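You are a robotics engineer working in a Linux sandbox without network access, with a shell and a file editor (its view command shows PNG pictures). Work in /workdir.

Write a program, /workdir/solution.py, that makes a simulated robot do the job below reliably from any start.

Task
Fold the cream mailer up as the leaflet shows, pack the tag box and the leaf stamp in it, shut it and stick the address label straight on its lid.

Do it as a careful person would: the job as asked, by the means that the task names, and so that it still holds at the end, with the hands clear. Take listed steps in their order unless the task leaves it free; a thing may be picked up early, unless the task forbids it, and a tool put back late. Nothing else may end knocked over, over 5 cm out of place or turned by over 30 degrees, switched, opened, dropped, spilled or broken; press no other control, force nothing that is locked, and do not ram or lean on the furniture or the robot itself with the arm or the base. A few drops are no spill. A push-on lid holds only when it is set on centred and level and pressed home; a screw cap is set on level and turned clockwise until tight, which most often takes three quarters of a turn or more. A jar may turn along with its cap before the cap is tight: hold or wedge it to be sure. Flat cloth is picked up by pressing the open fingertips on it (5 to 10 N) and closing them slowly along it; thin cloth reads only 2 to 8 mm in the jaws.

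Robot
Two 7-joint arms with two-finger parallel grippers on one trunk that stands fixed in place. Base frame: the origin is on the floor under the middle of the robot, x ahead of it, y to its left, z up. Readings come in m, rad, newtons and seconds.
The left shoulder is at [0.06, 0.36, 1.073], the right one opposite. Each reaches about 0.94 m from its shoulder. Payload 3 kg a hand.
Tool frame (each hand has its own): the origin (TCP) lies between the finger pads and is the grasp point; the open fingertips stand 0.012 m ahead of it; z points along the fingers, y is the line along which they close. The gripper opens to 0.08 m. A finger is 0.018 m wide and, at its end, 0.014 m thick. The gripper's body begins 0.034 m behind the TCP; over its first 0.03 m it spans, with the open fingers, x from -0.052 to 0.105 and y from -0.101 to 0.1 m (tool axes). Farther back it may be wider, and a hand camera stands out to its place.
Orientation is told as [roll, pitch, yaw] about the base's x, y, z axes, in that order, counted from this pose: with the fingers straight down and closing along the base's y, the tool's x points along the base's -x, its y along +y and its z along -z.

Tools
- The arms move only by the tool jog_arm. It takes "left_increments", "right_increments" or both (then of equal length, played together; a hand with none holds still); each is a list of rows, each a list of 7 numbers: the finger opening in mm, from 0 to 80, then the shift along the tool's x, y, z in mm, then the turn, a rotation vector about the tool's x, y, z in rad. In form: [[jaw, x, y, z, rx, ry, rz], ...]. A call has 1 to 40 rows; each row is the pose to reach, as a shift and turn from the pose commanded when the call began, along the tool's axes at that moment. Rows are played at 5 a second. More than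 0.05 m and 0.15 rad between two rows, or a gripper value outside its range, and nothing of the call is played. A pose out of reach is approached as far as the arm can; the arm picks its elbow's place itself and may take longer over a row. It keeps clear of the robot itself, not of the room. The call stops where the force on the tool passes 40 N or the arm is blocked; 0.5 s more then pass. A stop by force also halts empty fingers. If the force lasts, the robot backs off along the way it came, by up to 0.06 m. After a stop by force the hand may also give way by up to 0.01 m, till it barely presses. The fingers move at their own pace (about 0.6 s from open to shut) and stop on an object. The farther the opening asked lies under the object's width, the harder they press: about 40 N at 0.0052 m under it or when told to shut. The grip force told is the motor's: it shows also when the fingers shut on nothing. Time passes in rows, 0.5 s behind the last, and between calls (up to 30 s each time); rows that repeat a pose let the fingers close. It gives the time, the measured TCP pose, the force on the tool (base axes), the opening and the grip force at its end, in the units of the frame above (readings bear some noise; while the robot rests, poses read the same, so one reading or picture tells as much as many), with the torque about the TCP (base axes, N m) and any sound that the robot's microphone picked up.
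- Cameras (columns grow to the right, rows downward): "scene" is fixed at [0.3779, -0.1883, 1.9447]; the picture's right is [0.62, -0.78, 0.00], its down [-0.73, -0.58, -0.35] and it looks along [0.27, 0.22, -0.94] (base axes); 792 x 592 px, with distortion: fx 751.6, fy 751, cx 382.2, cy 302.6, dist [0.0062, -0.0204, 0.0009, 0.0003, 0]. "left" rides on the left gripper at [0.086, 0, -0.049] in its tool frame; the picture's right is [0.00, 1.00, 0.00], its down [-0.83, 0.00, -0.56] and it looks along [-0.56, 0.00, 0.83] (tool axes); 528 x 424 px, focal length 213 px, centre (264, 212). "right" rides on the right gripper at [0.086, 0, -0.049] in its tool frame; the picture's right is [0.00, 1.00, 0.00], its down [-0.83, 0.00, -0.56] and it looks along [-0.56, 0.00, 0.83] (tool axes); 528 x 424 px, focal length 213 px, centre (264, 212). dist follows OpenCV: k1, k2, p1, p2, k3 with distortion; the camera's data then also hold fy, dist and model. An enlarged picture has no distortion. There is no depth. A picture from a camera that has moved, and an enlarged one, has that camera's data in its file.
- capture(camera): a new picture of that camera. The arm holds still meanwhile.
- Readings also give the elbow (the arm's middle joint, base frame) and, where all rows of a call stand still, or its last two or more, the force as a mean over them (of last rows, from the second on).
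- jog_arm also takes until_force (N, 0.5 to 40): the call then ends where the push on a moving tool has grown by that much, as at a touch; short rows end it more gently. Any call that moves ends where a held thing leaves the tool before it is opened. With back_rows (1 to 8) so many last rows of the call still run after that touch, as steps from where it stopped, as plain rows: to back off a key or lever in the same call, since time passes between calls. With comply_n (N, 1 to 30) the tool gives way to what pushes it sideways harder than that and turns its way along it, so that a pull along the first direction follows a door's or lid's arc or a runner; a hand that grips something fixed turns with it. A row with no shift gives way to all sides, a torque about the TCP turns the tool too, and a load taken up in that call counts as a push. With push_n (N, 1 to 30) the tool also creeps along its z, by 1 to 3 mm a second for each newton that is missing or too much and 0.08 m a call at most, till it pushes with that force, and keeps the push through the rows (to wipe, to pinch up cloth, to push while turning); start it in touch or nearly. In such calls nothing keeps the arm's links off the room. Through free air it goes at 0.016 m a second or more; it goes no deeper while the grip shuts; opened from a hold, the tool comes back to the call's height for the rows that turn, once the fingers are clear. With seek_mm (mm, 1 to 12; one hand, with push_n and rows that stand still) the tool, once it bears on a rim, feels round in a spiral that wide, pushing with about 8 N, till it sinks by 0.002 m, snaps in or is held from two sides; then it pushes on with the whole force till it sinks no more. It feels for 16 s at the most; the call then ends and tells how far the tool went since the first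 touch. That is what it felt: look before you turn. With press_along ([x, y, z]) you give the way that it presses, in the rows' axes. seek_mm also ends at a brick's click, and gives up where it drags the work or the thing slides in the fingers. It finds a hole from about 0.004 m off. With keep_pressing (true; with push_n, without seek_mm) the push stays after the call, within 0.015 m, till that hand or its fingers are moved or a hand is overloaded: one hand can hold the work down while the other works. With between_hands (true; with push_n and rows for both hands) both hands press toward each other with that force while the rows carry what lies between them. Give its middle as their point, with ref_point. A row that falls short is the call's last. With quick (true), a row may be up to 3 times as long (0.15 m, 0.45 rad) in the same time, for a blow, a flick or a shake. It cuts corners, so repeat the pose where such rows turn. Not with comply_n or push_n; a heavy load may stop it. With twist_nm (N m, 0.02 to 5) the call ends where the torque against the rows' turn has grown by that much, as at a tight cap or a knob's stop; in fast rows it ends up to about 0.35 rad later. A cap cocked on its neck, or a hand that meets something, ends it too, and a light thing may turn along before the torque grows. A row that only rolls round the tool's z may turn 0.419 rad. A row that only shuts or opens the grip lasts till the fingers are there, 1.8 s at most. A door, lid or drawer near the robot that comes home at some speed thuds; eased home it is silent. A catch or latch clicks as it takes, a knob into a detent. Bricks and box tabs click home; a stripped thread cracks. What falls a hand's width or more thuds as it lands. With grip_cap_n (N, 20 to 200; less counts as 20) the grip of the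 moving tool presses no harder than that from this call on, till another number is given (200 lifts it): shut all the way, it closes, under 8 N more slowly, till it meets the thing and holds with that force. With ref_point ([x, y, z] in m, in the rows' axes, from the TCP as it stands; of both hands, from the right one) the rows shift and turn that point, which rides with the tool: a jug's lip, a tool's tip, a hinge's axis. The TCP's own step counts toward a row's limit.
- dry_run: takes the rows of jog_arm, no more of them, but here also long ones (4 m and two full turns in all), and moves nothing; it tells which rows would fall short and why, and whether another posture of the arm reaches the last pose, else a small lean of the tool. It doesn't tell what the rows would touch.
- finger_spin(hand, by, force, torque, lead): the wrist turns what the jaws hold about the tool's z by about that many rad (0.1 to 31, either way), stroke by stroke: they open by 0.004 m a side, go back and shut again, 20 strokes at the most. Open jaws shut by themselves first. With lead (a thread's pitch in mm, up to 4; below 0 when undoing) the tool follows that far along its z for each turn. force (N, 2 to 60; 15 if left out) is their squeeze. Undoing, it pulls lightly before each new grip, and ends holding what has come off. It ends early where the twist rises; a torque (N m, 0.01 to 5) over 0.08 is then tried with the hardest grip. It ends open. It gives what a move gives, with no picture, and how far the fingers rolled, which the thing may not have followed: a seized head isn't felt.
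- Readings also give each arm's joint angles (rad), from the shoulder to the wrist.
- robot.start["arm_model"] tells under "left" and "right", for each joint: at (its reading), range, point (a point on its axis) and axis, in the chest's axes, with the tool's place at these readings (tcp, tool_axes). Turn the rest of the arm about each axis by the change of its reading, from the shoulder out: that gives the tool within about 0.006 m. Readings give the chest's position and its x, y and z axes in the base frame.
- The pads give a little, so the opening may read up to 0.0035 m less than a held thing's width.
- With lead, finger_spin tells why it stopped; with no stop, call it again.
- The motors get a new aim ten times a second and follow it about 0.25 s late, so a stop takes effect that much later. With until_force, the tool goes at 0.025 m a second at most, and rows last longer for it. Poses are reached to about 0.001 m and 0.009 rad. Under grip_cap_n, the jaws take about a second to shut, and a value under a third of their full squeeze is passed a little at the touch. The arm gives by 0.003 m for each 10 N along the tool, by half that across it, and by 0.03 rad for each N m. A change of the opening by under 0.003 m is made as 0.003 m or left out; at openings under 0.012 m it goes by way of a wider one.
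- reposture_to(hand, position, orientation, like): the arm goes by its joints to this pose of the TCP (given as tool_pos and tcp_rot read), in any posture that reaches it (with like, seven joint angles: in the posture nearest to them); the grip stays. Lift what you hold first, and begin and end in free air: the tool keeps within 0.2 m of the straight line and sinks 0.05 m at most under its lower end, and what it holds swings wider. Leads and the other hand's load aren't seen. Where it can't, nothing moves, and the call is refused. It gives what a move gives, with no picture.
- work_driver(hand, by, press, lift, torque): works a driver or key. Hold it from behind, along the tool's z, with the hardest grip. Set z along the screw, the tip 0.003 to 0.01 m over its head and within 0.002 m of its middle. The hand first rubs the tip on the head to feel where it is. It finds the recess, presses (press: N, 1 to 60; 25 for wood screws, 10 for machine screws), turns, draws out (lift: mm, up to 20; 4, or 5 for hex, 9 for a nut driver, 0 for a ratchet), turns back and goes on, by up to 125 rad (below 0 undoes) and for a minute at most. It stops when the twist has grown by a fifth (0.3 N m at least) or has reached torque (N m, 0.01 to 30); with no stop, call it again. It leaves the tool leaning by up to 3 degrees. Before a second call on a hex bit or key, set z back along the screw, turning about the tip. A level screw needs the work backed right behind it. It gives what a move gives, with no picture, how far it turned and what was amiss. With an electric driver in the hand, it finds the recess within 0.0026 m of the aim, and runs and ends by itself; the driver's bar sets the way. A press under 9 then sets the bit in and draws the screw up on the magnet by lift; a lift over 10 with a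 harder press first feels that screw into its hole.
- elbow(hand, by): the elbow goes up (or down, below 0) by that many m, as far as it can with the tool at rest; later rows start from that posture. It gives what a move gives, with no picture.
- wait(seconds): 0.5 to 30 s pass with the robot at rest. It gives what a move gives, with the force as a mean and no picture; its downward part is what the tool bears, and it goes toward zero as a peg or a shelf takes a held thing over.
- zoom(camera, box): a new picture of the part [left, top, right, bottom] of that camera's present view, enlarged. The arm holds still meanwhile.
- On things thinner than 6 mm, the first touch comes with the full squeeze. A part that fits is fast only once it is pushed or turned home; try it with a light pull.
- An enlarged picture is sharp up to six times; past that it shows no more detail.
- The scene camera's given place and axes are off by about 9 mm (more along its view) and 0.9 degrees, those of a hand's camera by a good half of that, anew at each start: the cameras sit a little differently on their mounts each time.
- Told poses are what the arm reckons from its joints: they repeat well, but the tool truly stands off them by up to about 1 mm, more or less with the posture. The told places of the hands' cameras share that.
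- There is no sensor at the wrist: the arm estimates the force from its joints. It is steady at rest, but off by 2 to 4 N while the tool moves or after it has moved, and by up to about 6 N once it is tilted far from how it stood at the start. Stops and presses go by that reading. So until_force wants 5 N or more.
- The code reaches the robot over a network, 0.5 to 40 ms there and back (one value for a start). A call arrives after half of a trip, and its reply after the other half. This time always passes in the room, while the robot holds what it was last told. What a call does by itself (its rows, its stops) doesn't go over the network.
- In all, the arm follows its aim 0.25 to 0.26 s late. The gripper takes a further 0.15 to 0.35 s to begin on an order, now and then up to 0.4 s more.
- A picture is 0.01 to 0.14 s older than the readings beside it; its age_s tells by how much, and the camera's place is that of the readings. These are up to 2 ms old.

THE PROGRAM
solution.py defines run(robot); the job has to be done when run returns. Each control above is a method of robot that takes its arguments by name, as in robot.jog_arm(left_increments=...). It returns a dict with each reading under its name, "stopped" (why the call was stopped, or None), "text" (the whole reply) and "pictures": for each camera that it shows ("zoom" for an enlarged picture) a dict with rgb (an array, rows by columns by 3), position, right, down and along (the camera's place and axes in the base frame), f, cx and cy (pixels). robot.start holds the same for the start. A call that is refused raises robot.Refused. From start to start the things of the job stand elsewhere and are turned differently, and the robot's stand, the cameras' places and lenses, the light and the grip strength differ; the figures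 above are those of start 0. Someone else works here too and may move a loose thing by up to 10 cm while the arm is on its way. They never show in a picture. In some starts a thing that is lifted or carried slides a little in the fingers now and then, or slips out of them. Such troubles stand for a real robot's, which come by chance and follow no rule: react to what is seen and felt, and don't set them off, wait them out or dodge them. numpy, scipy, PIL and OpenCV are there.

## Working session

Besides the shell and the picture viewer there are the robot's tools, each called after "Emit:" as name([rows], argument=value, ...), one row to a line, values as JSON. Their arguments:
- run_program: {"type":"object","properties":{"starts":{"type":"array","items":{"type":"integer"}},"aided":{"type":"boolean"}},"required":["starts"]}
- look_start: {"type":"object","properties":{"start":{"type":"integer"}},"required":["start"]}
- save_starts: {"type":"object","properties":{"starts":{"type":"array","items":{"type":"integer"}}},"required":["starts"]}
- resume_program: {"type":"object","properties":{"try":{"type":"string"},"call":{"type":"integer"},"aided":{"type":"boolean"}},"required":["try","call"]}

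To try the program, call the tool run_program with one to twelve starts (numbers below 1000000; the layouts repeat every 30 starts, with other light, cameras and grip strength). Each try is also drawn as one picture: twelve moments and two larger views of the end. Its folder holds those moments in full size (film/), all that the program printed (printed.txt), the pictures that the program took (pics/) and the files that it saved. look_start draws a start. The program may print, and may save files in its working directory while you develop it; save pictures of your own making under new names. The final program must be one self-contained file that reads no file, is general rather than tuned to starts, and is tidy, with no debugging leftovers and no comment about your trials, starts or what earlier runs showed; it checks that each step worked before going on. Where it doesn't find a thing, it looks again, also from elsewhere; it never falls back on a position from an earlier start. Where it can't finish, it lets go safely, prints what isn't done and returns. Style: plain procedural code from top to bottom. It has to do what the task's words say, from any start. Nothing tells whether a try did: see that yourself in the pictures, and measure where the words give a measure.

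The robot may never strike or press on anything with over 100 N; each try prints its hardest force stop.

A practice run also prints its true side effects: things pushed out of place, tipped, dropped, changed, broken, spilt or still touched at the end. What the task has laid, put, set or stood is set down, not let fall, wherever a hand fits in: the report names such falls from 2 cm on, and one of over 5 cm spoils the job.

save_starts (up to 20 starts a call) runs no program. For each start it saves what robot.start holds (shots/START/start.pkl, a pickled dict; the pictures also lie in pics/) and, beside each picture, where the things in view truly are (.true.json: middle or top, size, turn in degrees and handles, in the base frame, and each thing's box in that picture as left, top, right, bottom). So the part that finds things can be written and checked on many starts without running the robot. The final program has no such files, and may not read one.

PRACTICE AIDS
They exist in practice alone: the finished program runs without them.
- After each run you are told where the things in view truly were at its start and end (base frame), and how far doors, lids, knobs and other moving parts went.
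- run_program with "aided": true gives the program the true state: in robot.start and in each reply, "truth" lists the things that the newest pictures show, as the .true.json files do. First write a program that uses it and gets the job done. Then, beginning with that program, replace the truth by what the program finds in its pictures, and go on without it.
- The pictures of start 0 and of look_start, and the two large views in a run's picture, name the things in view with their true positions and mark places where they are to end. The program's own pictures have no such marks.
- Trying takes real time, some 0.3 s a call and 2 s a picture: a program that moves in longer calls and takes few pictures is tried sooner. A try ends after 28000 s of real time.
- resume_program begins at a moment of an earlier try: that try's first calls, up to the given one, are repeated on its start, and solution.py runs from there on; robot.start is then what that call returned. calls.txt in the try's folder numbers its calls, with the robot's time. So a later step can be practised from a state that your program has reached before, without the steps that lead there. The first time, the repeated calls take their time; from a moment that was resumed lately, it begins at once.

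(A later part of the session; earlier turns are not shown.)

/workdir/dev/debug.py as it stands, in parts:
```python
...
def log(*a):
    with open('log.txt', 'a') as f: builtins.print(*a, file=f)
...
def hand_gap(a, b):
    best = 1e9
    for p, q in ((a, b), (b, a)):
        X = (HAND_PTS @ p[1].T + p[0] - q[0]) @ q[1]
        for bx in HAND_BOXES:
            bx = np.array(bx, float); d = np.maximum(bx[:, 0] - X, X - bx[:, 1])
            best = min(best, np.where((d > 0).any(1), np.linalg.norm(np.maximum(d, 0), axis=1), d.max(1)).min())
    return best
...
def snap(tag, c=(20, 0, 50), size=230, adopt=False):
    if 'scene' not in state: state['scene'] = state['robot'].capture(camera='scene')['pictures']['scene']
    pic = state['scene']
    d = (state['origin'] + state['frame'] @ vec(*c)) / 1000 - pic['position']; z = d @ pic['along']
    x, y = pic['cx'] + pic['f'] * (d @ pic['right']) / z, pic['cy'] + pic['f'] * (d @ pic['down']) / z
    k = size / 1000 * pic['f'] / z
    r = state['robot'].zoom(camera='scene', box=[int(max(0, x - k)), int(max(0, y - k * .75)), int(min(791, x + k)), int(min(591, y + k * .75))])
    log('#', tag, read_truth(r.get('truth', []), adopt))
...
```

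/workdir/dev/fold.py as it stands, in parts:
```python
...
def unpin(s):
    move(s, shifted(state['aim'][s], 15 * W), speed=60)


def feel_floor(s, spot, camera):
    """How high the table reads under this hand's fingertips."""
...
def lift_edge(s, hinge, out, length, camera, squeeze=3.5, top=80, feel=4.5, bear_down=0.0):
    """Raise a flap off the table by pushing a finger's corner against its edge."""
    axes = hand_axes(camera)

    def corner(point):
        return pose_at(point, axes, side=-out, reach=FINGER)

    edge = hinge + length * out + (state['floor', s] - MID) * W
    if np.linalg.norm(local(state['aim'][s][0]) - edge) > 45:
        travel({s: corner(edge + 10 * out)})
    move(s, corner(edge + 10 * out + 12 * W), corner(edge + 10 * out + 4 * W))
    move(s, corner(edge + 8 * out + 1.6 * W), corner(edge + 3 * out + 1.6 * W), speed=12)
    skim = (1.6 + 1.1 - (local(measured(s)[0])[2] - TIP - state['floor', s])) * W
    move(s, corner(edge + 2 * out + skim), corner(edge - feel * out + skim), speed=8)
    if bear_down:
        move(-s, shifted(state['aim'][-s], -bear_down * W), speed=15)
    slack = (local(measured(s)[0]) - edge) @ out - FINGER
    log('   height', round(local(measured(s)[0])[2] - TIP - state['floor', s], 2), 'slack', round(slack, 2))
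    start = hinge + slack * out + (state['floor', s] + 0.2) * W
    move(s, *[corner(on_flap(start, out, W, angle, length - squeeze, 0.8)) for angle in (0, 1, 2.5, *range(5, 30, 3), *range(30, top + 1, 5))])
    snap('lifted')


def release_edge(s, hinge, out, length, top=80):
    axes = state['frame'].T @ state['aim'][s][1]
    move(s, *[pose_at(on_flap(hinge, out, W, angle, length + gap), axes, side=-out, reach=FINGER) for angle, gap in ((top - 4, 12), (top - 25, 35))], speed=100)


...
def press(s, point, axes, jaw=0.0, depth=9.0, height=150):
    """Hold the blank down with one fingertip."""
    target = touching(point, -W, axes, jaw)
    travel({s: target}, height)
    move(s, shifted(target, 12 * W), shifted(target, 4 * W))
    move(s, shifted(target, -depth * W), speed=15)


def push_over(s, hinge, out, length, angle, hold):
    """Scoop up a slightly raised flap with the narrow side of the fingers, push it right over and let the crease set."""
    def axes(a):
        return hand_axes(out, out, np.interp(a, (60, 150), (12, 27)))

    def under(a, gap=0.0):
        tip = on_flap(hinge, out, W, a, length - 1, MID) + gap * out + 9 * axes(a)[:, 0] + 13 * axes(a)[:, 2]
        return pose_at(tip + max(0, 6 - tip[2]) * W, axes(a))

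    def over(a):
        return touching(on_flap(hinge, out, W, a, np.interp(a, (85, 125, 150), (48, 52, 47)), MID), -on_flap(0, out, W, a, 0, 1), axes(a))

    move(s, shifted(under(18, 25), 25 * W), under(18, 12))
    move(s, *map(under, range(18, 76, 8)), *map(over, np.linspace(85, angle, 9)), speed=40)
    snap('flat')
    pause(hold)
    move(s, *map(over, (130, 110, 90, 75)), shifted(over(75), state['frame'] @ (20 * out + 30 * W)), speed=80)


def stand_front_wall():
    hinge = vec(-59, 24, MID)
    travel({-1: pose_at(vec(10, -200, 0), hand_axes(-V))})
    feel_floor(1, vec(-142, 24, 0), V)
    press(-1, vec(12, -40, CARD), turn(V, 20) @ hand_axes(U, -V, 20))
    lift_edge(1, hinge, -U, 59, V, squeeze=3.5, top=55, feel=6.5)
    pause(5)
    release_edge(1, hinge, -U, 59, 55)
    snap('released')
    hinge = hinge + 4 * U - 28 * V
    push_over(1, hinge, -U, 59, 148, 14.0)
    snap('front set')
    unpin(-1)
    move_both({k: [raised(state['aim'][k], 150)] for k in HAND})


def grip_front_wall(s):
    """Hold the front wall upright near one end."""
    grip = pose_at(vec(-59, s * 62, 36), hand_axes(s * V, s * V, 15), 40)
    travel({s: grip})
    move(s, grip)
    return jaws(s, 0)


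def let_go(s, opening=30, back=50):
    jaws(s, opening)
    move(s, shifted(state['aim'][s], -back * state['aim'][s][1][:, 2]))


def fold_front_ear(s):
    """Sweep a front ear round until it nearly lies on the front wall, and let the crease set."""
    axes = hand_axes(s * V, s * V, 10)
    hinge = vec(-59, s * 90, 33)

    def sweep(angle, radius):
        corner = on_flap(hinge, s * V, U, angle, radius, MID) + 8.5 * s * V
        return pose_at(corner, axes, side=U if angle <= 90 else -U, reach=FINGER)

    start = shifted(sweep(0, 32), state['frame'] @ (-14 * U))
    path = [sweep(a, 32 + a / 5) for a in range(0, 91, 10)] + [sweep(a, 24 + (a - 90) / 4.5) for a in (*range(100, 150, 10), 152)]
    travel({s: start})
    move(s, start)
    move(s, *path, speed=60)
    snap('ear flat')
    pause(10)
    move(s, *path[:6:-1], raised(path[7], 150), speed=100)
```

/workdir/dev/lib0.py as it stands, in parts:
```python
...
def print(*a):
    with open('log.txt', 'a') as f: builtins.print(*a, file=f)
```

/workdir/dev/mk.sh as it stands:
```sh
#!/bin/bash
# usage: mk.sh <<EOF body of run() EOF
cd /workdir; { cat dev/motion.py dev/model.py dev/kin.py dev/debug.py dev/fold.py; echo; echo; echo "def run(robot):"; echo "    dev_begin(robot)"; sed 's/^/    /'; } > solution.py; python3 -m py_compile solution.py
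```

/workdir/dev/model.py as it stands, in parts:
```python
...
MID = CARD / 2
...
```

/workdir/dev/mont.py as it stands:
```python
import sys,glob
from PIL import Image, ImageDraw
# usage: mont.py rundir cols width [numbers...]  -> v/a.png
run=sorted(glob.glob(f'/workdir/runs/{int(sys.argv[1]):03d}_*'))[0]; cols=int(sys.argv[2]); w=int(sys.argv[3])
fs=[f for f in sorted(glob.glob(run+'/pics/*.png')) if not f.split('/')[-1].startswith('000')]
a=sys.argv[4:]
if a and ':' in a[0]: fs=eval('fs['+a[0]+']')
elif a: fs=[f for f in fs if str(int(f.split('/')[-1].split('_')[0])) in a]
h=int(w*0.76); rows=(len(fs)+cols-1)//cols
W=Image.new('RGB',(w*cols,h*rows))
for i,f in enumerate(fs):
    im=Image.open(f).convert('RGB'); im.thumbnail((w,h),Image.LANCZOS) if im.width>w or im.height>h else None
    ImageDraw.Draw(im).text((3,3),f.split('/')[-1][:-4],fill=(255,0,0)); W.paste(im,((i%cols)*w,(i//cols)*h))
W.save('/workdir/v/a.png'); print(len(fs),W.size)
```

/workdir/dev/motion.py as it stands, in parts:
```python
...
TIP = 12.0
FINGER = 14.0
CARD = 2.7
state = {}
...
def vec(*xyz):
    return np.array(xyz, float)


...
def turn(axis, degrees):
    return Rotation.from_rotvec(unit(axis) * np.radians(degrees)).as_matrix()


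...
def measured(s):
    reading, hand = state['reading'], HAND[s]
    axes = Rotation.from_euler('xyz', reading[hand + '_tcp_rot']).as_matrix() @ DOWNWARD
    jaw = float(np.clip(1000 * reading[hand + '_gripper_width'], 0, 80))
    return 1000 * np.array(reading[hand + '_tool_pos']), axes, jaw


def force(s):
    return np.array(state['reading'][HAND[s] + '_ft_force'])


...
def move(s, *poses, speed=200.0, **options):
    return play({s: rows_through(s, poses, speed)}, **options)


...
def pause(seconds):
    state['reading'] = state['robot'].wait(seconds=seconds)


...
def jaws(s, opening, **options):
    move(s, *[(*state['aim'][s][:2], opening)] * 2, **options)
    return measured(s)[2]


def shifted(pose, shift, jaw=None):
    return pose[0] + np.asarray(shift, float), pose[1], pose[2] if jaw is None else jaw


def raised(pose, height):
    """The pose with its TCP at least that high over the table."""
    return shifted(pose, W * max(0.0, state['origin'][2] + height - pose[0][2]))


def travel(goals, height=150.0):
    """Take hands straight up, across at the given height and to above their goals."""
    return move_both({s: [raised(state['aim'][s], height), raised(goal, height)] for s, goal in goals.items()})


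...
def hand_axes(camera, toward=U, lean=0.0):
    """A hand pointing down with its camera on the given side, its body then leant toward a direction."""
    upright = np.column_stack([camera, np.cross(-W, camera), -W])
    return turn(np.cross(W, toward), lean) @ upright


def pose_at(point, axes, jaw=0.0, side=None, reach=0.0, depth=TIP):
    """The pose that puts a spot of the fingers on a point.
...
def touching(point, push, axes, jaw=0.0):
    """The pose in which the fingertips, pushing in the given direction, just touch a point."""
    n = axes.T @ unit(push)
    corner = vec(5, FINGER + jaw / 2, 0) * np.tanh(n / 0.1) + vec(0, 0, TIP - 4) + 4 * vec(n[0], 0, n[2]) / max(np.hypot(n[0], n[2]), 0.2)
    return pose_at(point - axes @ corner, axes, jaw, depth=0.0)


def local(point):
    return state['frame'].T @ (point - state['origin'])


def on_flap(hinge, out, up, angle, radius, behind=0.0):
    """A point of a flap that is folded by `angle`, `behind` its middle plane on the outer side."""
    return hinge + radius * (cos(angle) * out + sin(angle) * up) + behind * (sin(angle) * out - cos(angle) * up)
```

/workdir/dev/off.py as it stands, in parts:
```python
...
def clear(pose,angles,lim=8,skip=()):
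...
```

```bash
cd /workdir; python3 - <<'E'
p='dev/fold.py'; t=open(p).read()
a=t.index("def grip_front_wall")
t=t[:a]+'''def let_go(s, opening=30, back=50):
    jaws(s, opening)
    move(s, shifted(state['aim'][s], -back * state['aim'][s][1][:, 2]))


def fold_front_ear(s):
    """Sweep a front ear round until it nearly lies on the front wall, while the other hand holds that wall."""
    grip = pose_at(vec(-59, -s * 54, 38), hand_axes(-s * V, -s * V, 15), 30)
    axes = hand_axes(s * V, s * V, 8)
    hinge = vec(-59, s * 90, 37)

    def sweep(angle, radius=38):
        return touching(on_flap(hinge, s * V, U, angle, radius, MID), -on_flap(0, s * V, U, angle, 0, 1), axes)

    start = shifted(sweep(0), state['frame'] @ (-10 * U))
    travel({-s: grip, s: start}, 110)
    move(-s, grip)
    jaws(-s, 0)
    snap('gripped')
    move(s, start)
    path = [sweep(a) for a in (*range(0, 150, 10), 152)]
    move(s, *path, speed=60)
    snap('ear flat')
    pause(10)
    move(s, *path[:6:-1], raised(path[7], 110), speed=100)
    let_go(-s, 26, 60)
    snap('ear set')
'''
open(p,'w').write(t)
E
python3 - <<'E'
exec(open('/workdir/dev/off.py').read())
base={('back ear',1):90,('back ear',-1):90,('inner',1):40,('inner',-1):40,'front':90}
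s=1
grip = pose_at(vec(-59, -s * 54, 38), hand_axes(-s * V, -s * V, 15), 30)
print(clear(grip,{**base,('front ear',-1):100}))
axes = hand_axes(s * V, s * V, 8); hinge = vec(-59, s * 90, 37)
for a in (0,10,30,60,80,90,100,120,140,152):
    p=touching(on_flap(hinge, s * V, U, a, 38, MID), -on_flap(0, s * V, U, a, 0, 1), axes)
    print(a,p[0],round(hand_gap(p,grip)),clear(p,{**base,('front ear',1):a}))
E
dev/mk.sh <<'E'
stand_front_wall()
snap('F', adopt=True)
fold_front_ear(1)
snap('F', adopt=True)
fold_front_ear(-1)
snap('F', adopt=True)
E
```

```text
0 [-74.3 129.1  44.9] 103 tip+~front earL:-0 fing+~front earL:-3
10 [-67.7 136.9  44.3] 111 tip+~front earL:0 fing+~front earL:-2
30 [-55.2 133.6  44.2] 107 tip+~front earL:1 fing+~front earL:-1
60 [-40.8 120.2  44.2] 94 tip+~front earL:1 fing+~front earL:-0 tip-~front earL:7
80 [-35.  108.   44.2] 82 tip+~front earL:0 fing+~front earL:1 tip-~front earL:3 fing-~front earL:4
90 [-21.  101.4  44.2] 76 tip+~front earL:0 fing+~front earL:1 tip-~front earL:0 fing-~front earL:1
100 [-8.2 94.8 44.2] 71 tip+~front earL:3 fing+~front earL:7 tip-~front earL:0 fing-~front earL:1
120 [-11.4  82.2  44.2] 59 tip+~front earL:7 tip-~front earL:1 fing-~front earL:-1
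140 [-19.5  71.8  44.2] 47 tip-~front earL:1 fing-~front earL:-1
152 [-26.   67.1  44.2] 42 fing-~front:6 tip-~front earL:1 fing-~front earL:-2
```

Emit:
resume_program(try="024_start2", call=64, aided=true)

```text
start 2: the program ran to its end; ended at 237 s after 54 calls; force stops 0; side effects: none; picture: runs/038_start2/film.png
truly, at the start (base frame, m): cream mailer middle [0.508, 0.133, 0.741], turned -90.0 degrees; tag box middle [0.445, -0.241, 0.757], turned 5.0 degrees; cream mailer inside top [0.512, 0.133, 0.743], turned -90.0 degrees; leaf stamp middle [0.454, -0.341, 0.758], turned -81.0 degrees; address label middle [0.58, -0.279, 0.824], turned -85.0 degrees; label feeder middle [0.63, -0.275, 0.786], turned -85.0 degrees; brown project board middle [0.544, -0.283, 0.744], turned -85.0 degrees; cream mailer right outer wall middle [0.508, 0.01, 0.741], turned to -0.0 degrees (shut 90.0, open 0.0); cream mailer back wall middle [0.597, 0.132, 0.741], turned to -0.0 degrees (shut 90.0, open 0.0); cream mailer front wall middle [0.42, 0.133, 0.741], turned to 0.0 degrees (shut 90.0, open 0.0); cream mailer right wall top middle [0.508, -0.023, 0.741], turned to 0.0 degrees (shut 90.0, open 0.0); cream mailer right back ear middle [0.595, 0.016, 0.741], turned to 0.0 degrees (shut 90.0, open 0.0); cream mailer right front ear middle [0.421, 0.017, 0.741], turned to -0.0 degrees (shut 90.0, open 0.0); cream mailer right inner wall middle [0.508, -0.055, 0.741], turned to 0.0 degrees (shut 90.0, open 0.0); cream mailer left outer wall middle [0.509, 0.256, 0.741], turned to -0.0 degrees (shut 90.0, open 0.0); cream mailer lid middle [0.684, 0.132, 0.741], turned to -0.0 degrees (shut 90.0, open 0.0)
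truly, at the end (base frame, m): cream mailer middle [0.514, 0.133, 0.741], turned -91.0 degrees; tag box middle [0.445, -0.241, 0.757], turned 5.0 degrees; cream mailer inside top [0.518, 0.133, 0.743], turned -91.0 degrees; leaf stamp middle [0.454, -0.341, 0.758], turned -81.0 degrees; address label middle [0.58, -0.279, 0.824], turned -85.0 degrees; cream mailer right outer wall middle [0.511, 0.01, 0.742], turned to 0.0 degrees (shut 90.0, open 0.0); cream mailer right inner wall middle [0.509, -0.047, 0.761], turned to 40.9 degrees (shut 90.0, open 0.0); cream mailer left front ear middle [0.43, 0.252, 0.743], turned to 0.0 degrees (shut 90.0, open 0.0); cream mailer right front ear middle [0.424, 0.02, 0.743], turned to 0.0 degrees (shut 90.0, open 0.0); cream mailer right wall top middle [0.51, -0.022, 0.742], turned to 1.1 degrees (shut 90.0, open 0.0); cream mailer front wall middle [0.426, 0.136, 0.743], turned to 3.7 degrees (shut 90.0, open 0.0); cream mailer left outer wall middle [0.517, 0.256, 0.742], turned to 0.1 degrees (shut 90.0, open 0.0); cream mailer left wall top middle [0.518, 0.289, 0.742], turned to 1.4 degrees (shut 90.0, open 0.0); cream mailer left inner wall middle [0.518, 0.315, 0.761], turned to 38.7 degrees (shut 90.0, open 0.0); cream mailer right back ear middle [0.599, 0.041, 0.768], turned to 89.9 degrees (shut 90.0, open 0.0); cream mailer left back ear middle [0.603, 0.221, 0.768], turned to 90.5 degrees (shut 90.0, open 0.0)
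truly, parts that move: cream mailer right outer wall turns from 90 (shut) to 0 (open) degrees: -0 at the start, -0 to -0 on the way, 0 at the end; cream mailer back wall turns from 90 (shut) to 0 (open) degrees: -0 at the start, -0 to -0 on the way, 0 at the end; cream mailer front wall turns from 90 (shut) to 0 (open) degrees: 0 at the start, 0 to 3.8 on the way, 3.7 at the end; cream mailer right wall top turns from 90 (shut) to 0 (open) degrees: 0 at the start, 0 to 1.1 on the way, 1.1 at the end; cream mailer right back ear turns from 90 (shut) to 0 (open) degrees: 0 at the start, 0 to 90 on the way, 89.9 at the end; cream mailer right front ear turns from 90 (shut) to 0 (open) degrees: -0 at the start, -0 to -0 on the way, 0 at the end; cream mailer right inner wall turns from 90 (shut) to 0 (open) degrees: 0 at the start, 0 to 41.2 on the way, 40.9 at the end; cream mailer left outer wall turns from 90 (shut) to 0 (open) degrees: -0 at the start, -0 to 0.1 on the way, 0.1 at the end
```

```bash
cd /workdir; tail -n +12 runs/038*/log.txt | cut -c1-200; python3 dev/mont.py 38 4 400 3:
```

```text
  t143 L[-135   23   14] (rF[-6 -3 19])
  t145 L[-127   24   13] e[-1.8  0.1 -0.2] F[-8  0  3] (rF[-1 -1 17])
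   height 0.8 slack -4.67
  t149 L[-100   23   59] (rF[ 2  0 17]) GAP13
# lifted d[5. 0.] dyaw -1.2 z0 tilt 0 F=4 Lbe=90 Rbe=90 Ri=41
  t156 L[-154   24   61] (rF[ 2  0 16])
# released d[5. 0.] dyaw -1.2 z0 tilt 0 F=4 Lbe=90 Rbe=90 Ri=41
  t159 L[-131   -5   18] (rF[ 2  0 16])
  t165 L[-24  -5  37] (rF[ 1  0 17]) GAP6
# flat d[5. 0.] dyaw -1.2 z0 tilt 0 F=4 Lbe=90 Rbe=90 Ri=41
  t182 L[-99  -4  82] (rF[ 2  0 16])
# front set d[5. 0.] dyaw -1.2 z0 tilt 0 F=4 Lbe=90 Rbe=90 Ri=41
  t183 R[ 10 -31  25] e[-1.5 -0.1 -0.9]
  t185 L[-99  -4 149] R[ 10 -31 150] e[-1.5 -0.2 -0.4]
# F d[4. 0.] dyaw -1.2 z0 tilt 0 F=4 Lbe=90 Rbe=90 Ri=41
  t188 R[-60 -57 110] e[-1.3 -0.3 -0.2] j30.1 L[-84 128 109]
  t189 R[-60 -57  50] e[-1.3 -0.   0.2] j30.1
  t190 R[-60 -57  49] e[-1.3 -0.3 -0.3]
# gripped d[0. 0.] dyaw 0.0 z0 tilt 0 F=4 Li=39 Rbe=90 Ri=41
  t191 L[-83 128  44]
  t195 L[-25  67  44]
# ear flat d[0. 0.] dyaw 0.0 z0 tilt 0 F=4 Lbe=90 Li=39 Ri=41
  t209 L[-38 114 109]
  t210 R[-60 -58  49] e[-1.3 -0.6 -0.5] j26.0
  t211 R[-60 -73 107] j26.0
# ear set d[0. 0.] dyaw 0.0 z0 tilt 0 F=4 Lbe=90 Li=39 Rbe=90 Ri=41
# F d[0. 0.] dyaw 0.0 z0 tilt 0 F=4 Lbe=90 Li=39 Rbe=90 Ri=41
  t213 L[-58  57 110] j30.1 R[ -85 -130  109]
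  t214 L[-59  57  49] j30.1
  t216 L[-58  57  49]
# gripped d[0. 0.] dyaw 0.0 z0 tilt 0 F=4 Lbe=90 Li=39 Ri=41
  t217 R[ -85 -130   44]
  t221 R[-27 -68  44]
# ear flat d[0. 0.] dyaw 0.0 z0 tilt 0 F=4 Li=39 Rbe=90 Ri=41
  t234 R[ -39 -115  110]
  t236 L[-58  57  49] j26.0
  t237 L[-59  72 107] j26.0
# ear set d[0. 0.] dyaw 0.0 z0 tilt 0 F=4 Lbe=90 Li=39 Rbe=90 Ri=41
# F d[0. 0.] dyaw 0.0 z0 tilt 0 F=4 Lbe=90 Li=39 Rbe=90 Ri=41
13 (1600, 1216)
```

View /workdir/v/a.png

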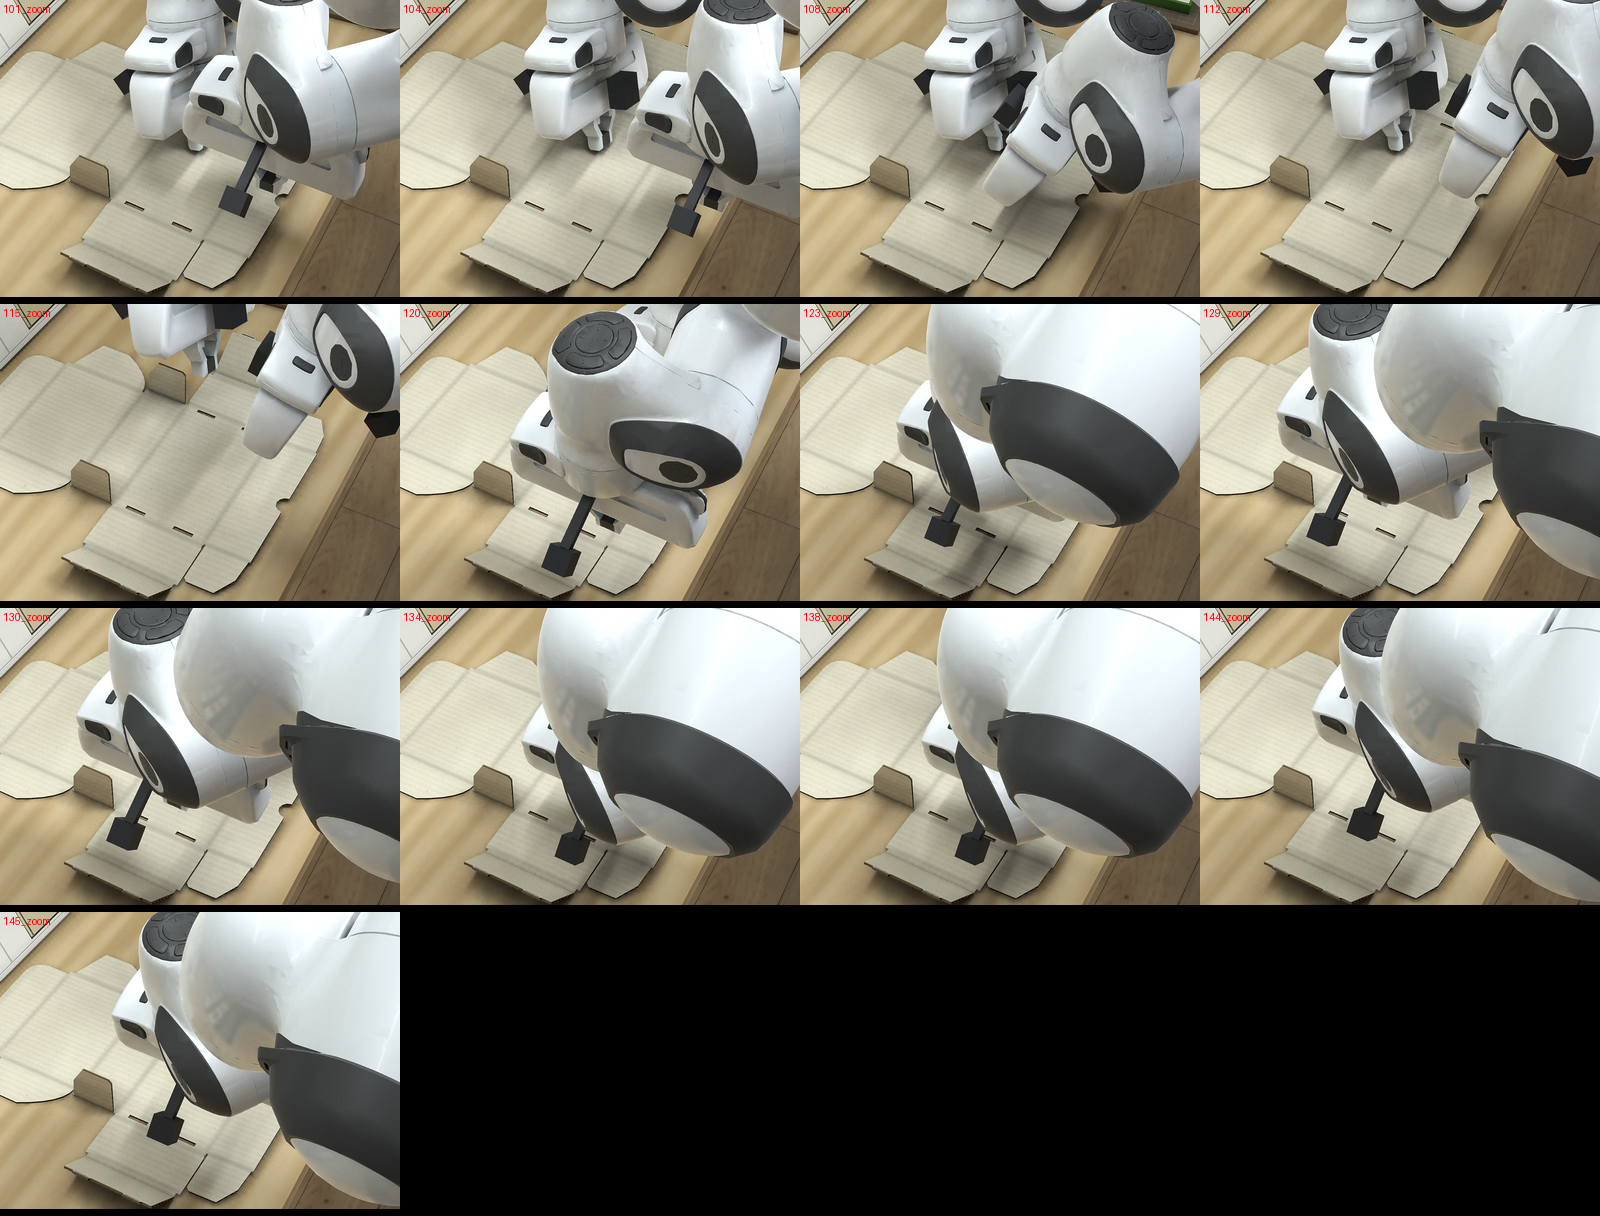

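```bash
cd /workdir; python3 - <<'E'
p='dev/fold.py'; t=open(p).read()
t=t.replace("skim = (1.6 + 1.1 - (","skim = (1.6 + 0.85 - (")
t=t.replace("for angle in (0, 1, 2.5, *range(5, 30, 3), *range(30, top + 1, 5))]","for angle in (0, 3, *np.linspace(10, top, top // 8))]")
t=t.replace("    pause(5)\n    release_edge(1","    pause(3)\n    release_edge(1")
t=t.replace("length - 1, MID) + gap","length - np.interp(a, (20, 50), (4, 1)), MID) + gap").replace("max(0, 6 - tip[2])","max(0, 4 - tip[2])")
t=t.replace("move(s, shifted(under(18, 25), 25 * W), under(18, 12))\n    move(s, *map(under, range(18, 76, 8))","move(s, shifted(under(12, 25), 25 * W), shifted(under(12, 14), 4 * W), under(12, 10))\n    move(s, *map(under, range(12, 77, 8))")
open(p,'w').write(t)
E
dev/mk.sh <<'E'
stand_front_wall()
snap('F', adopt=True)
if state['true_angles']['F'] < 70: return
fold_front_ear(1)
snap('F', adopt=True)
fold_front_ear(-1)
snap('F', adopt=True)
E
```

```text
(no output)
```

Emit:
resume_program(try="024_start2", call=64, aided=true)

```text
start 2: the program ran to its end; ended at 180 s after 28 calls; force stops 0; side effects: none; picture: runs/039_start2/film.png
truly, at the start (base frame, m): cream mailer middle [0.508, 0.133, 0.741], turned -90.0 degrees; tag box middle [0.445, -0.241, 0.757], turned 5.0 degrees; cream mailer inside top [0.512, 0.133, 0.743], turned -90.0 degrees; leaf stamp middle [0.454, -0.341, 0.758], turned -81.0 degrees; address label middle [0.58, -0.279, 0.824], turned -85.0 degrees; label feeder middle [0.63, -0.275, 0.786], turned -85.0 degrees; brown project board middle [0.544, -0.283, 0.744], turned -85.0 degrees; cream mailer right outer wall middle [0.508, 0.01, 0.741], turned to -0.0 degrees (shut 90.0, open 0.0); cream mailer back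 wall middle [0.597, 0.132, 0.741], turned to -0.0 degrees (shut 90.0, open 0.0); cream mailer front wall middle [0.42, 0.133, 0.741], turned to 0.0 degrees (shut 90.0, open 0.0); cream mailer right wall top middle [0.508, -0.023, 0.741], turned to 0.0 degrees (shut 90.0, open 0.0); cream mailer right back ear middle [0.595, 0.016, 0.741], turned to 0.0 degrees (shut 90.0, open 0.0); cream mailer right front ear middle [0.421, 0.017, 0.741], turned to -0.0 degrees (shut 90.0, open 0.0); cream mailer right inner wall middle [0.508, -0.055, 0.741], turned to 0.0 degrees (shut 90.0, open 0.0); cream mailer left outer wall middle [0.509, 0.256, 0.741], turned to -0.0 degrees (shut 90.0, open 0.0); cream mailer lid middle [0.684, 0.132, 0.741], turned to -0.0 degrees (shut 90.0, open 0.0)
truly, at the end (base frame, m): cream mailer middle [0.514, 0.133, 0.741], turned -91.0 degrees; tag box middle [0.445, -0.241, 0.757], turned 5.0 degrees; cream mailer inside top [0.518, 0.133, 0.743], turned -91.0 degrees; leaf stamp middle [0.454, -0.341, 0.758], turned -81.0 degrees; address label middle [0.58, -0.279, 0.824], turned -85.0 degrees; cream mailer front wall middle [0.426, 0.135, 0.743], turned to 2.2 degrees (shut 90.0, open 0.0); cream mailer right back ear middle [0.599, 0.041, 0.768], turned to 89.9 degrees (shut 90.0, open 0.0); cream mailer back wall middle [0.602, 0.131, 0.742], turned to 0.0 degrees (shut 90.0, open 0.0); cream mailer right outer wall middle [0.511, 0.01, 0.742], turned to 0.0 degrees (shut 90.0, open 0.0); cream mailer right front ear middle [0.424, 0.019, 0.743], turned to 0.0 degrees (shut 90.0, open 0.0); cream mailer left back ear middle [0.603, 0.221, 0.768], turned to 90.5 degrees (shut 90.0, open 0.0); cream mailer left front ear middle [0.429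, 0.251, 0.743], turned to 0.0 degrees (shut 90.0, open 0.0); cream mailer right wall top middle [0.51, -0.023, 0.742], turned to 1.1 degrees (shut 90.0, open 0.0); cream mailer right inner wall middle [0.509, -0.048, 0.761], turned to 40.9 degrees (shut 90.0, open 0.0); cream mailer left outer wall middle [0.517, 0.256, 0.742], turned to 0.1 degrees (shut 90.0, open 0.0); cream mailer lid middle [0.689, 0.129, 0.742], turned to -0.0 degrees (shut 90.0, open 0.0)
truly, parts that move: cream mailer right outer wall turns from 90 (shut) to 0 (open) degrees: -0 at the start, -0 to -0 on the way, 0 at the end; cream mailer back wall turns from 90 (shut) to 0 (open) degrees: -0 at the start, -0 to -0 on the way, 0 at the end; cream mailer front wall turns from 90 (shut) to 0 (open) degrees: 0 at the start, 0 to 2.2 on the way, 2.2 at the end; cream mailer right wall top turns from 90 (shut) to 0 (open) degrees: 0 at the start, 0 to 1.1 on the way, 1.1 at the end; cream mailer right back ear turns from 90 (shut) to 0 (open) degrees: 0 at the start, 0 to 90 on the way, 89.9 at the end; cream mailer right front ear turns from 90 (shut) to 0 (open) degrees: -0 at the start, -0 to -0 on the way, 0 at the end; cream mailer right inner wall turns from 90 (shut) to 0 (open) degrees: 0 at the start, 0 to 41.2 on the way, 40.9 at the end; cream mailer left outer wall turns from 90 (shut) to 0 (open) degrees: -0 at the start, -0 to 0.2 on the way, 0.1 at the end
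```

```bash
cd /workdir; tail -n +12 runs/039*/log.txt | cut -c1-200; python3 dev/mont.py 39 4 400 3:
```

```text
  t143 L[-135   23   14] (rF[-5 -3 20])
  t145 L[-128   24   14] e[-2.1  0.  -0.2] F[-8  1  2] (rF[-1 -1 18])
   height 0.8 slack -4.37
  t147 L[-100   24   59] (rF[ 2  1 16]) GAP13
# lifted d[5. 0.] dyaw -0.9 z0 tilt 0 F=2 Lbe=90 Rbe=90 Ri=41
  t152 L[-154   24   60] (rF[ 1  1 17])
# released d[5. 0.] dyaw -0.9 z0 tilt 0 F=2 Lbe=90 Rbe=90 Ri=41
  t155 L[-127   -4   15] (rF[ 1  1 16])
  t160 L[-24  -5  37] (rF[ 2  2 16]) GAP6
# flat d[5. 0.] dyaw -0.9 z0 tilt 0 F=2 Lbe=90 Rbe=90 Ri=41
  t177 L[-99  -5  83] (rF[ 2  1 16])
# front set d[5. 1.] dyaw -0.9 z0 tilt 0 F=2 Lbe=90 Rbe=90 Ri=41
  t178 R[ 10 -31  25] e[-1.8 -0.3 -0.6]
  t180 L[-99  -4 150] R[ 10 -31 150] e[-1.3  0.2  0.5] F[3 3 1]
# F d[4. 0.] dyaw -0.9 z0 tilt 0 F=2 Lbe=90 Rbe=90 Ri=41
5 (1600, 608)
```

```bash
cd /workdir; dev/mk.sh <<'E'
state['strict']=False
hinge=vec(-59,24,MID); out=-U; s=1; length=59
travel({-1: pose_at(vec(10, -200, 0), hand_axes(-V))})
feel_floor(1, vec(-142, 24, 0), V)
global trace
old=trace
def test(h, sq, depth, lean=0):
    global trace
    trace=lambda b: log('stop') if state['reading']['stopped'] else None
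    press(-1, vec(9, -40, CARD), turn(V, 20) @ hand_axes(U, -V, 20), depth=depth, height=30 if 'once' in state else 150); state['once']=1
    axes = hand_axes(V,U,lean)
    corner=lambda p: pose_at(p, axes, side=U, reach=FINGER)
    edge = hinge + length * out + (state['floor', s] - MID) * W
    move(s, corner(edge + 10 * out + 6 * W), corner(edge + 8 * out + 1.6 * W), corner(edge + 3 * out + 1.6 * W), speed=15)
    ht=lambda: (local(measured(s)[0]+measured(s)[1]@vec(0,FINGER,TIP))[2]-state['floor',s])
    skim = (1.6 + h - ht()) * W
    move(s, corner(edge + 2 * out + skim), corner(edge - (2*sq+0.5) * out + skim), speed=10)
    slack = (local(measured(s)[0]+measured(s)[1]@vec(0,FINGER,TIP)) - edge) @ out
    h0=ht(); f0=force(s)
    start = hinge + slack * out + (state['floor', s] + 0.2) * W
    move(s, *[corner(on_flap(start, out, W, a, length - sq, 0.8)) for a in (0,3,9,14)])
    f1=force(s); res=[]
    for k in range(5):
        r = state['robot'].zoom(camera='scene', box=[330,330,490,450]); 
        res+=[x['now'] for x in r['truth'] if x['name']=='cream mailer front wall']
        pause(1.0)
    log(f'h{h} sq{sq} d{depth} lean{lean}: height {h0:.2f} slack {slack:.1f} F{f0}{f1} tip {ht():.1f}', res)
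    move(1, corner(vec(-130,24,15)), speed=40)
    unpin(-1); snap('after', adopt=True)
test(0.85,3.5,9); test(0.85,6,12); test(0.3,3.5,9); test(0.3,6,12); test(0.85,2.2,9); test(0.3,4.5,11,8); test(0.3,4.5,11,-2)
E
```

```text
(no output)
```

Emit:
resume_program(try="024_start2", call=64, aided=true)

```text
start 2: the program ran to its end; ended at 267 s after 141 calls; force stops 0; side effects: none; picture: runs/040_start2/film.png
truly, at the start (base frame, m): cream mailer middle [0.508, 0.133, 0.741], turned -90.0 degrees; tag box middle [0.445, -0.241, 0.757], turned 5.0 degrees; cream mailer inside top [0.512, 0.133, 0.743], turned -90.0 degrees; leaf stamp middle [0.454, -0.341, 0.758], turned -81.0 degrees; address label middle [0.58, -0.279, 0.824], turned -85.0 degrees; label feeder middle [0.63, -0.275, 0.786], turned -85.0 degrees; brown project board middle [0.544, -0.283, 0.744], turned -85.0 degrees; cream mailer right outer wall middle [0.508, 0.01, 0.741], turned to -0.0 degrees (shut 90.0, open 0.0); cream mailer back wall middle [0.597, 0.132, 0.741], turned to -0.0 degrees (shut 90.0, open 0.0); cream mailer front wall middle [0.42, 0.133, 0.741], turned to 0.0 degrees (shut 90.0, open 0.0); cream mailer right wall top middle [0.508, -0.023, 0.741], turned to 0.0 degrees (shut 90.0, open 0.0); cream mailer right back ear middle [0.595, 0.016, 0.741], turned to 0.0 degrees (shut 90.0, open 0.0); cream mailer right front ear middle [0.421, 0.017, 0.741], turned to -0.0 degrees (shut 90.0, open 0.0); cream mailer right inner wall middle [0.508, -0.055, 0.741], turned to 0.0 degrees (shut 90.0, open 0.0); cream mailer left outer wall middle [0.509, 0.256, 0.741], turned to -0.0 degrees (shut 90.0, open 0.0); cream mailer lid middle [0.684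, 0.132, 0.741], turned to -0.0 degrees (shut 90.0, open 0.0)
truly, at the end (base frame, m): cream mailer middle [0.535, 0.13, 0.742], turned -98.0 degrees; tag box middle [0.445, -0.241, 0.757], turned 5.0 degrees; cream mailer inside top [0.539, 0.129, 0.743], turned -98.0 degrees; leaf stamp middle [0.454, -0.341, 0.758], turned -81.0 degrees; address label middle [0.58, -0.279, 0.824], turned -85.0 degrees; cream mailer front wall middle [0.448, 0.142, 0.742], turned to 0.0 degrees (shut 90.0, open 0.0); cream mailer back wall middle [0.623, 0.117, 0.741], turned to -0.0 degrees (shut 90.0, open 0.0); cream mailer right outer wall middle [0.517, 0.008, 0.742], turned to 0.0 degrees (shut 90.0, open 0.0); cream mailer right back ear middle [0.608, 0.028, 0.768], turned to 89.6 degrees (shut 90.0, open 0.0); cream mailer left front ear middle [0.465, 0.257, 0.742], turned to 0.0 degrees (shut 90.0, open 0.0); cream mailer right wall top middle [0.512, -0.024, 0.742], turned to 1.1 degrees (shut 90.0, open 0.0); cream mailer right front ear middle [0.432, 0.028, 0.742], turned to 0.2 degrees (shut 90.0, open 0.0); cream mailer left back ear middle [0.634, 0.206, 0.768], turned to 90.2 degrees (shut 90.0, open 0.0); cream mailer right inner wall middle [0.509, -0.049, 0.761], turned to 40.3 degrees (shut 90.0, open 0.0); cream mailer left outer wall middle [0.553, 0.251, 0.742], turned to 0.0 degrees (shut 90.0, open 0.0); cream mailer lid middle [0.708, 0.104, 0.742], turned to 0.0 degrees (shut 90.0, open 0.0)
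truly, parts that move: cream mailer right outer wall turns from 90 (shut) to 0 (open) degrees: -0 at the start, -0 to 0.1 on the way, 0 at the end; cream mailer back wall turns from 90 (shut) to 0 (open) degrees: -0 at the start, -0 to -0 on the way, -0 at the end; cream mailer front wall turns from 90 (shut) to 0 (open) degrees: 0 at the start, 0 to 11.8 on the way, 0 at the end; cream mailer right wall top turns from 90 (shut) to 0 (open) degrees: 0 at the start, 0 to 1.1 on the way, 1.1 at the end; cream mailer right back ear turns from 90 (shut) to 0 (open) degrees: 0 at the start, 0 to 90 on the way, 89.6 at the end; cream mailer right front ear turns from 90 (shut) to 0 (open) degrees: -0 at the start, -0 to 0.2 on the way, 0.2 at the end; cream mailer right inner wall turns from 90 (shut) to 0 (open) degrees: 0 at the start, 0 to 41.2 on the way, 40.3 at the end; cream mailer left outer wall turns from 90 (shut) to 0 (open) degrees: -0 at the start, -0 to 0.3 on the way, 0 at the end
```

```bash
cd /workdir; tail -n +6 runs/040*/log.txt | cut -c1-200
```

```text
  t134 L[-141   24   12] e[ 0.8 -0.4  2. ] F[-1  0  8]
  t135 L[-141   24   15]
h0.85 sq3.5 d9 lean0: height 0.34 slack -4.4 F[-8.6  1.9  2.2][-6.8  2.3 -3.8] tip 11.8 [11.1, 11.1, 11.1, 11.1, 11.1]
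# after d[3. 0.] dyaw -0.9 z0 tilt 0 Lbe=90 Rbe=90 Ri=41
h0.85 sq6 d12 lean0: height -0.03 slack -7.1 F[-16.1   6.    5.2][-10.4   2.2  -3.8] tip 11.3 [10.9, 10.9, 10.9, 10.9, 10.9]
# after d[ 5.  -0.9] dyaw -2.1 z1 tilt 0 Lbe=90 Rbe=90 Ri=41
h0.3 sq3.5 d9 lean0: height 0.04 slack -5.1 F[-8.   1.5  2.1][-5.5  1.5 -4. ] tip 11.9 [11.5, 11.7, 11.7, 11.7, 11.7]
# after d[ 3.1 -0.8] dyaw -0.9 z0 tilt 0 Lbe=90 Rbe=90 Ri=41
h0.3 sq6 d12 lean0: height -0.17 slack -7.9 F[-14.7   4.1   3.5][-8.9  3.9 -3.9] tip 10.8 [10.6, 10.7, 10.7, 10.7, 10.7]
# after d[ 6.1 -0.5] dyaw -1.9 z1 tilt 0 Lbe=90 Rbe=90 Ri=40
h0.85 sq2.2 d9 lean0: height 0.80 slack -3.6 F[-7.7  0.9  0.2][-7.3  1.8 -6.2] tip 12.1 [11.1, 11.1, 11.1, 11.1, 11.1]
# after d[2.  0.2] dyaw -0.6 z1 tilt 0 Lbe=90 Rbe=90 Ri=40
h0.3 sq4.5 d11 lean8: height -0.26 slack -5.9 F[-11.6   3.8   2.2][-8.7  5.4 -2.5] tip 11.8 [11.8, 11.8, 11.5, 11.5, 11.5]
# after d[3.9 1.5] dyaw -0.9 z0 tilt 0 Lbe=90 Rbe=90 Ri=40
h0.3 sq4.5 d11 lean-2: height 0.67 slack -3.8 F[-16.4   5.8   8.3][-6.7  2.5 -3.9] tip 12.0 [11.1, 11.1, 11.1, 11.1, 11.1]
# after d[ 2.1 -0.7] dyaw -0.6 z1 tilt 0 Lbe=90 Rbe=90 Ri=40
```

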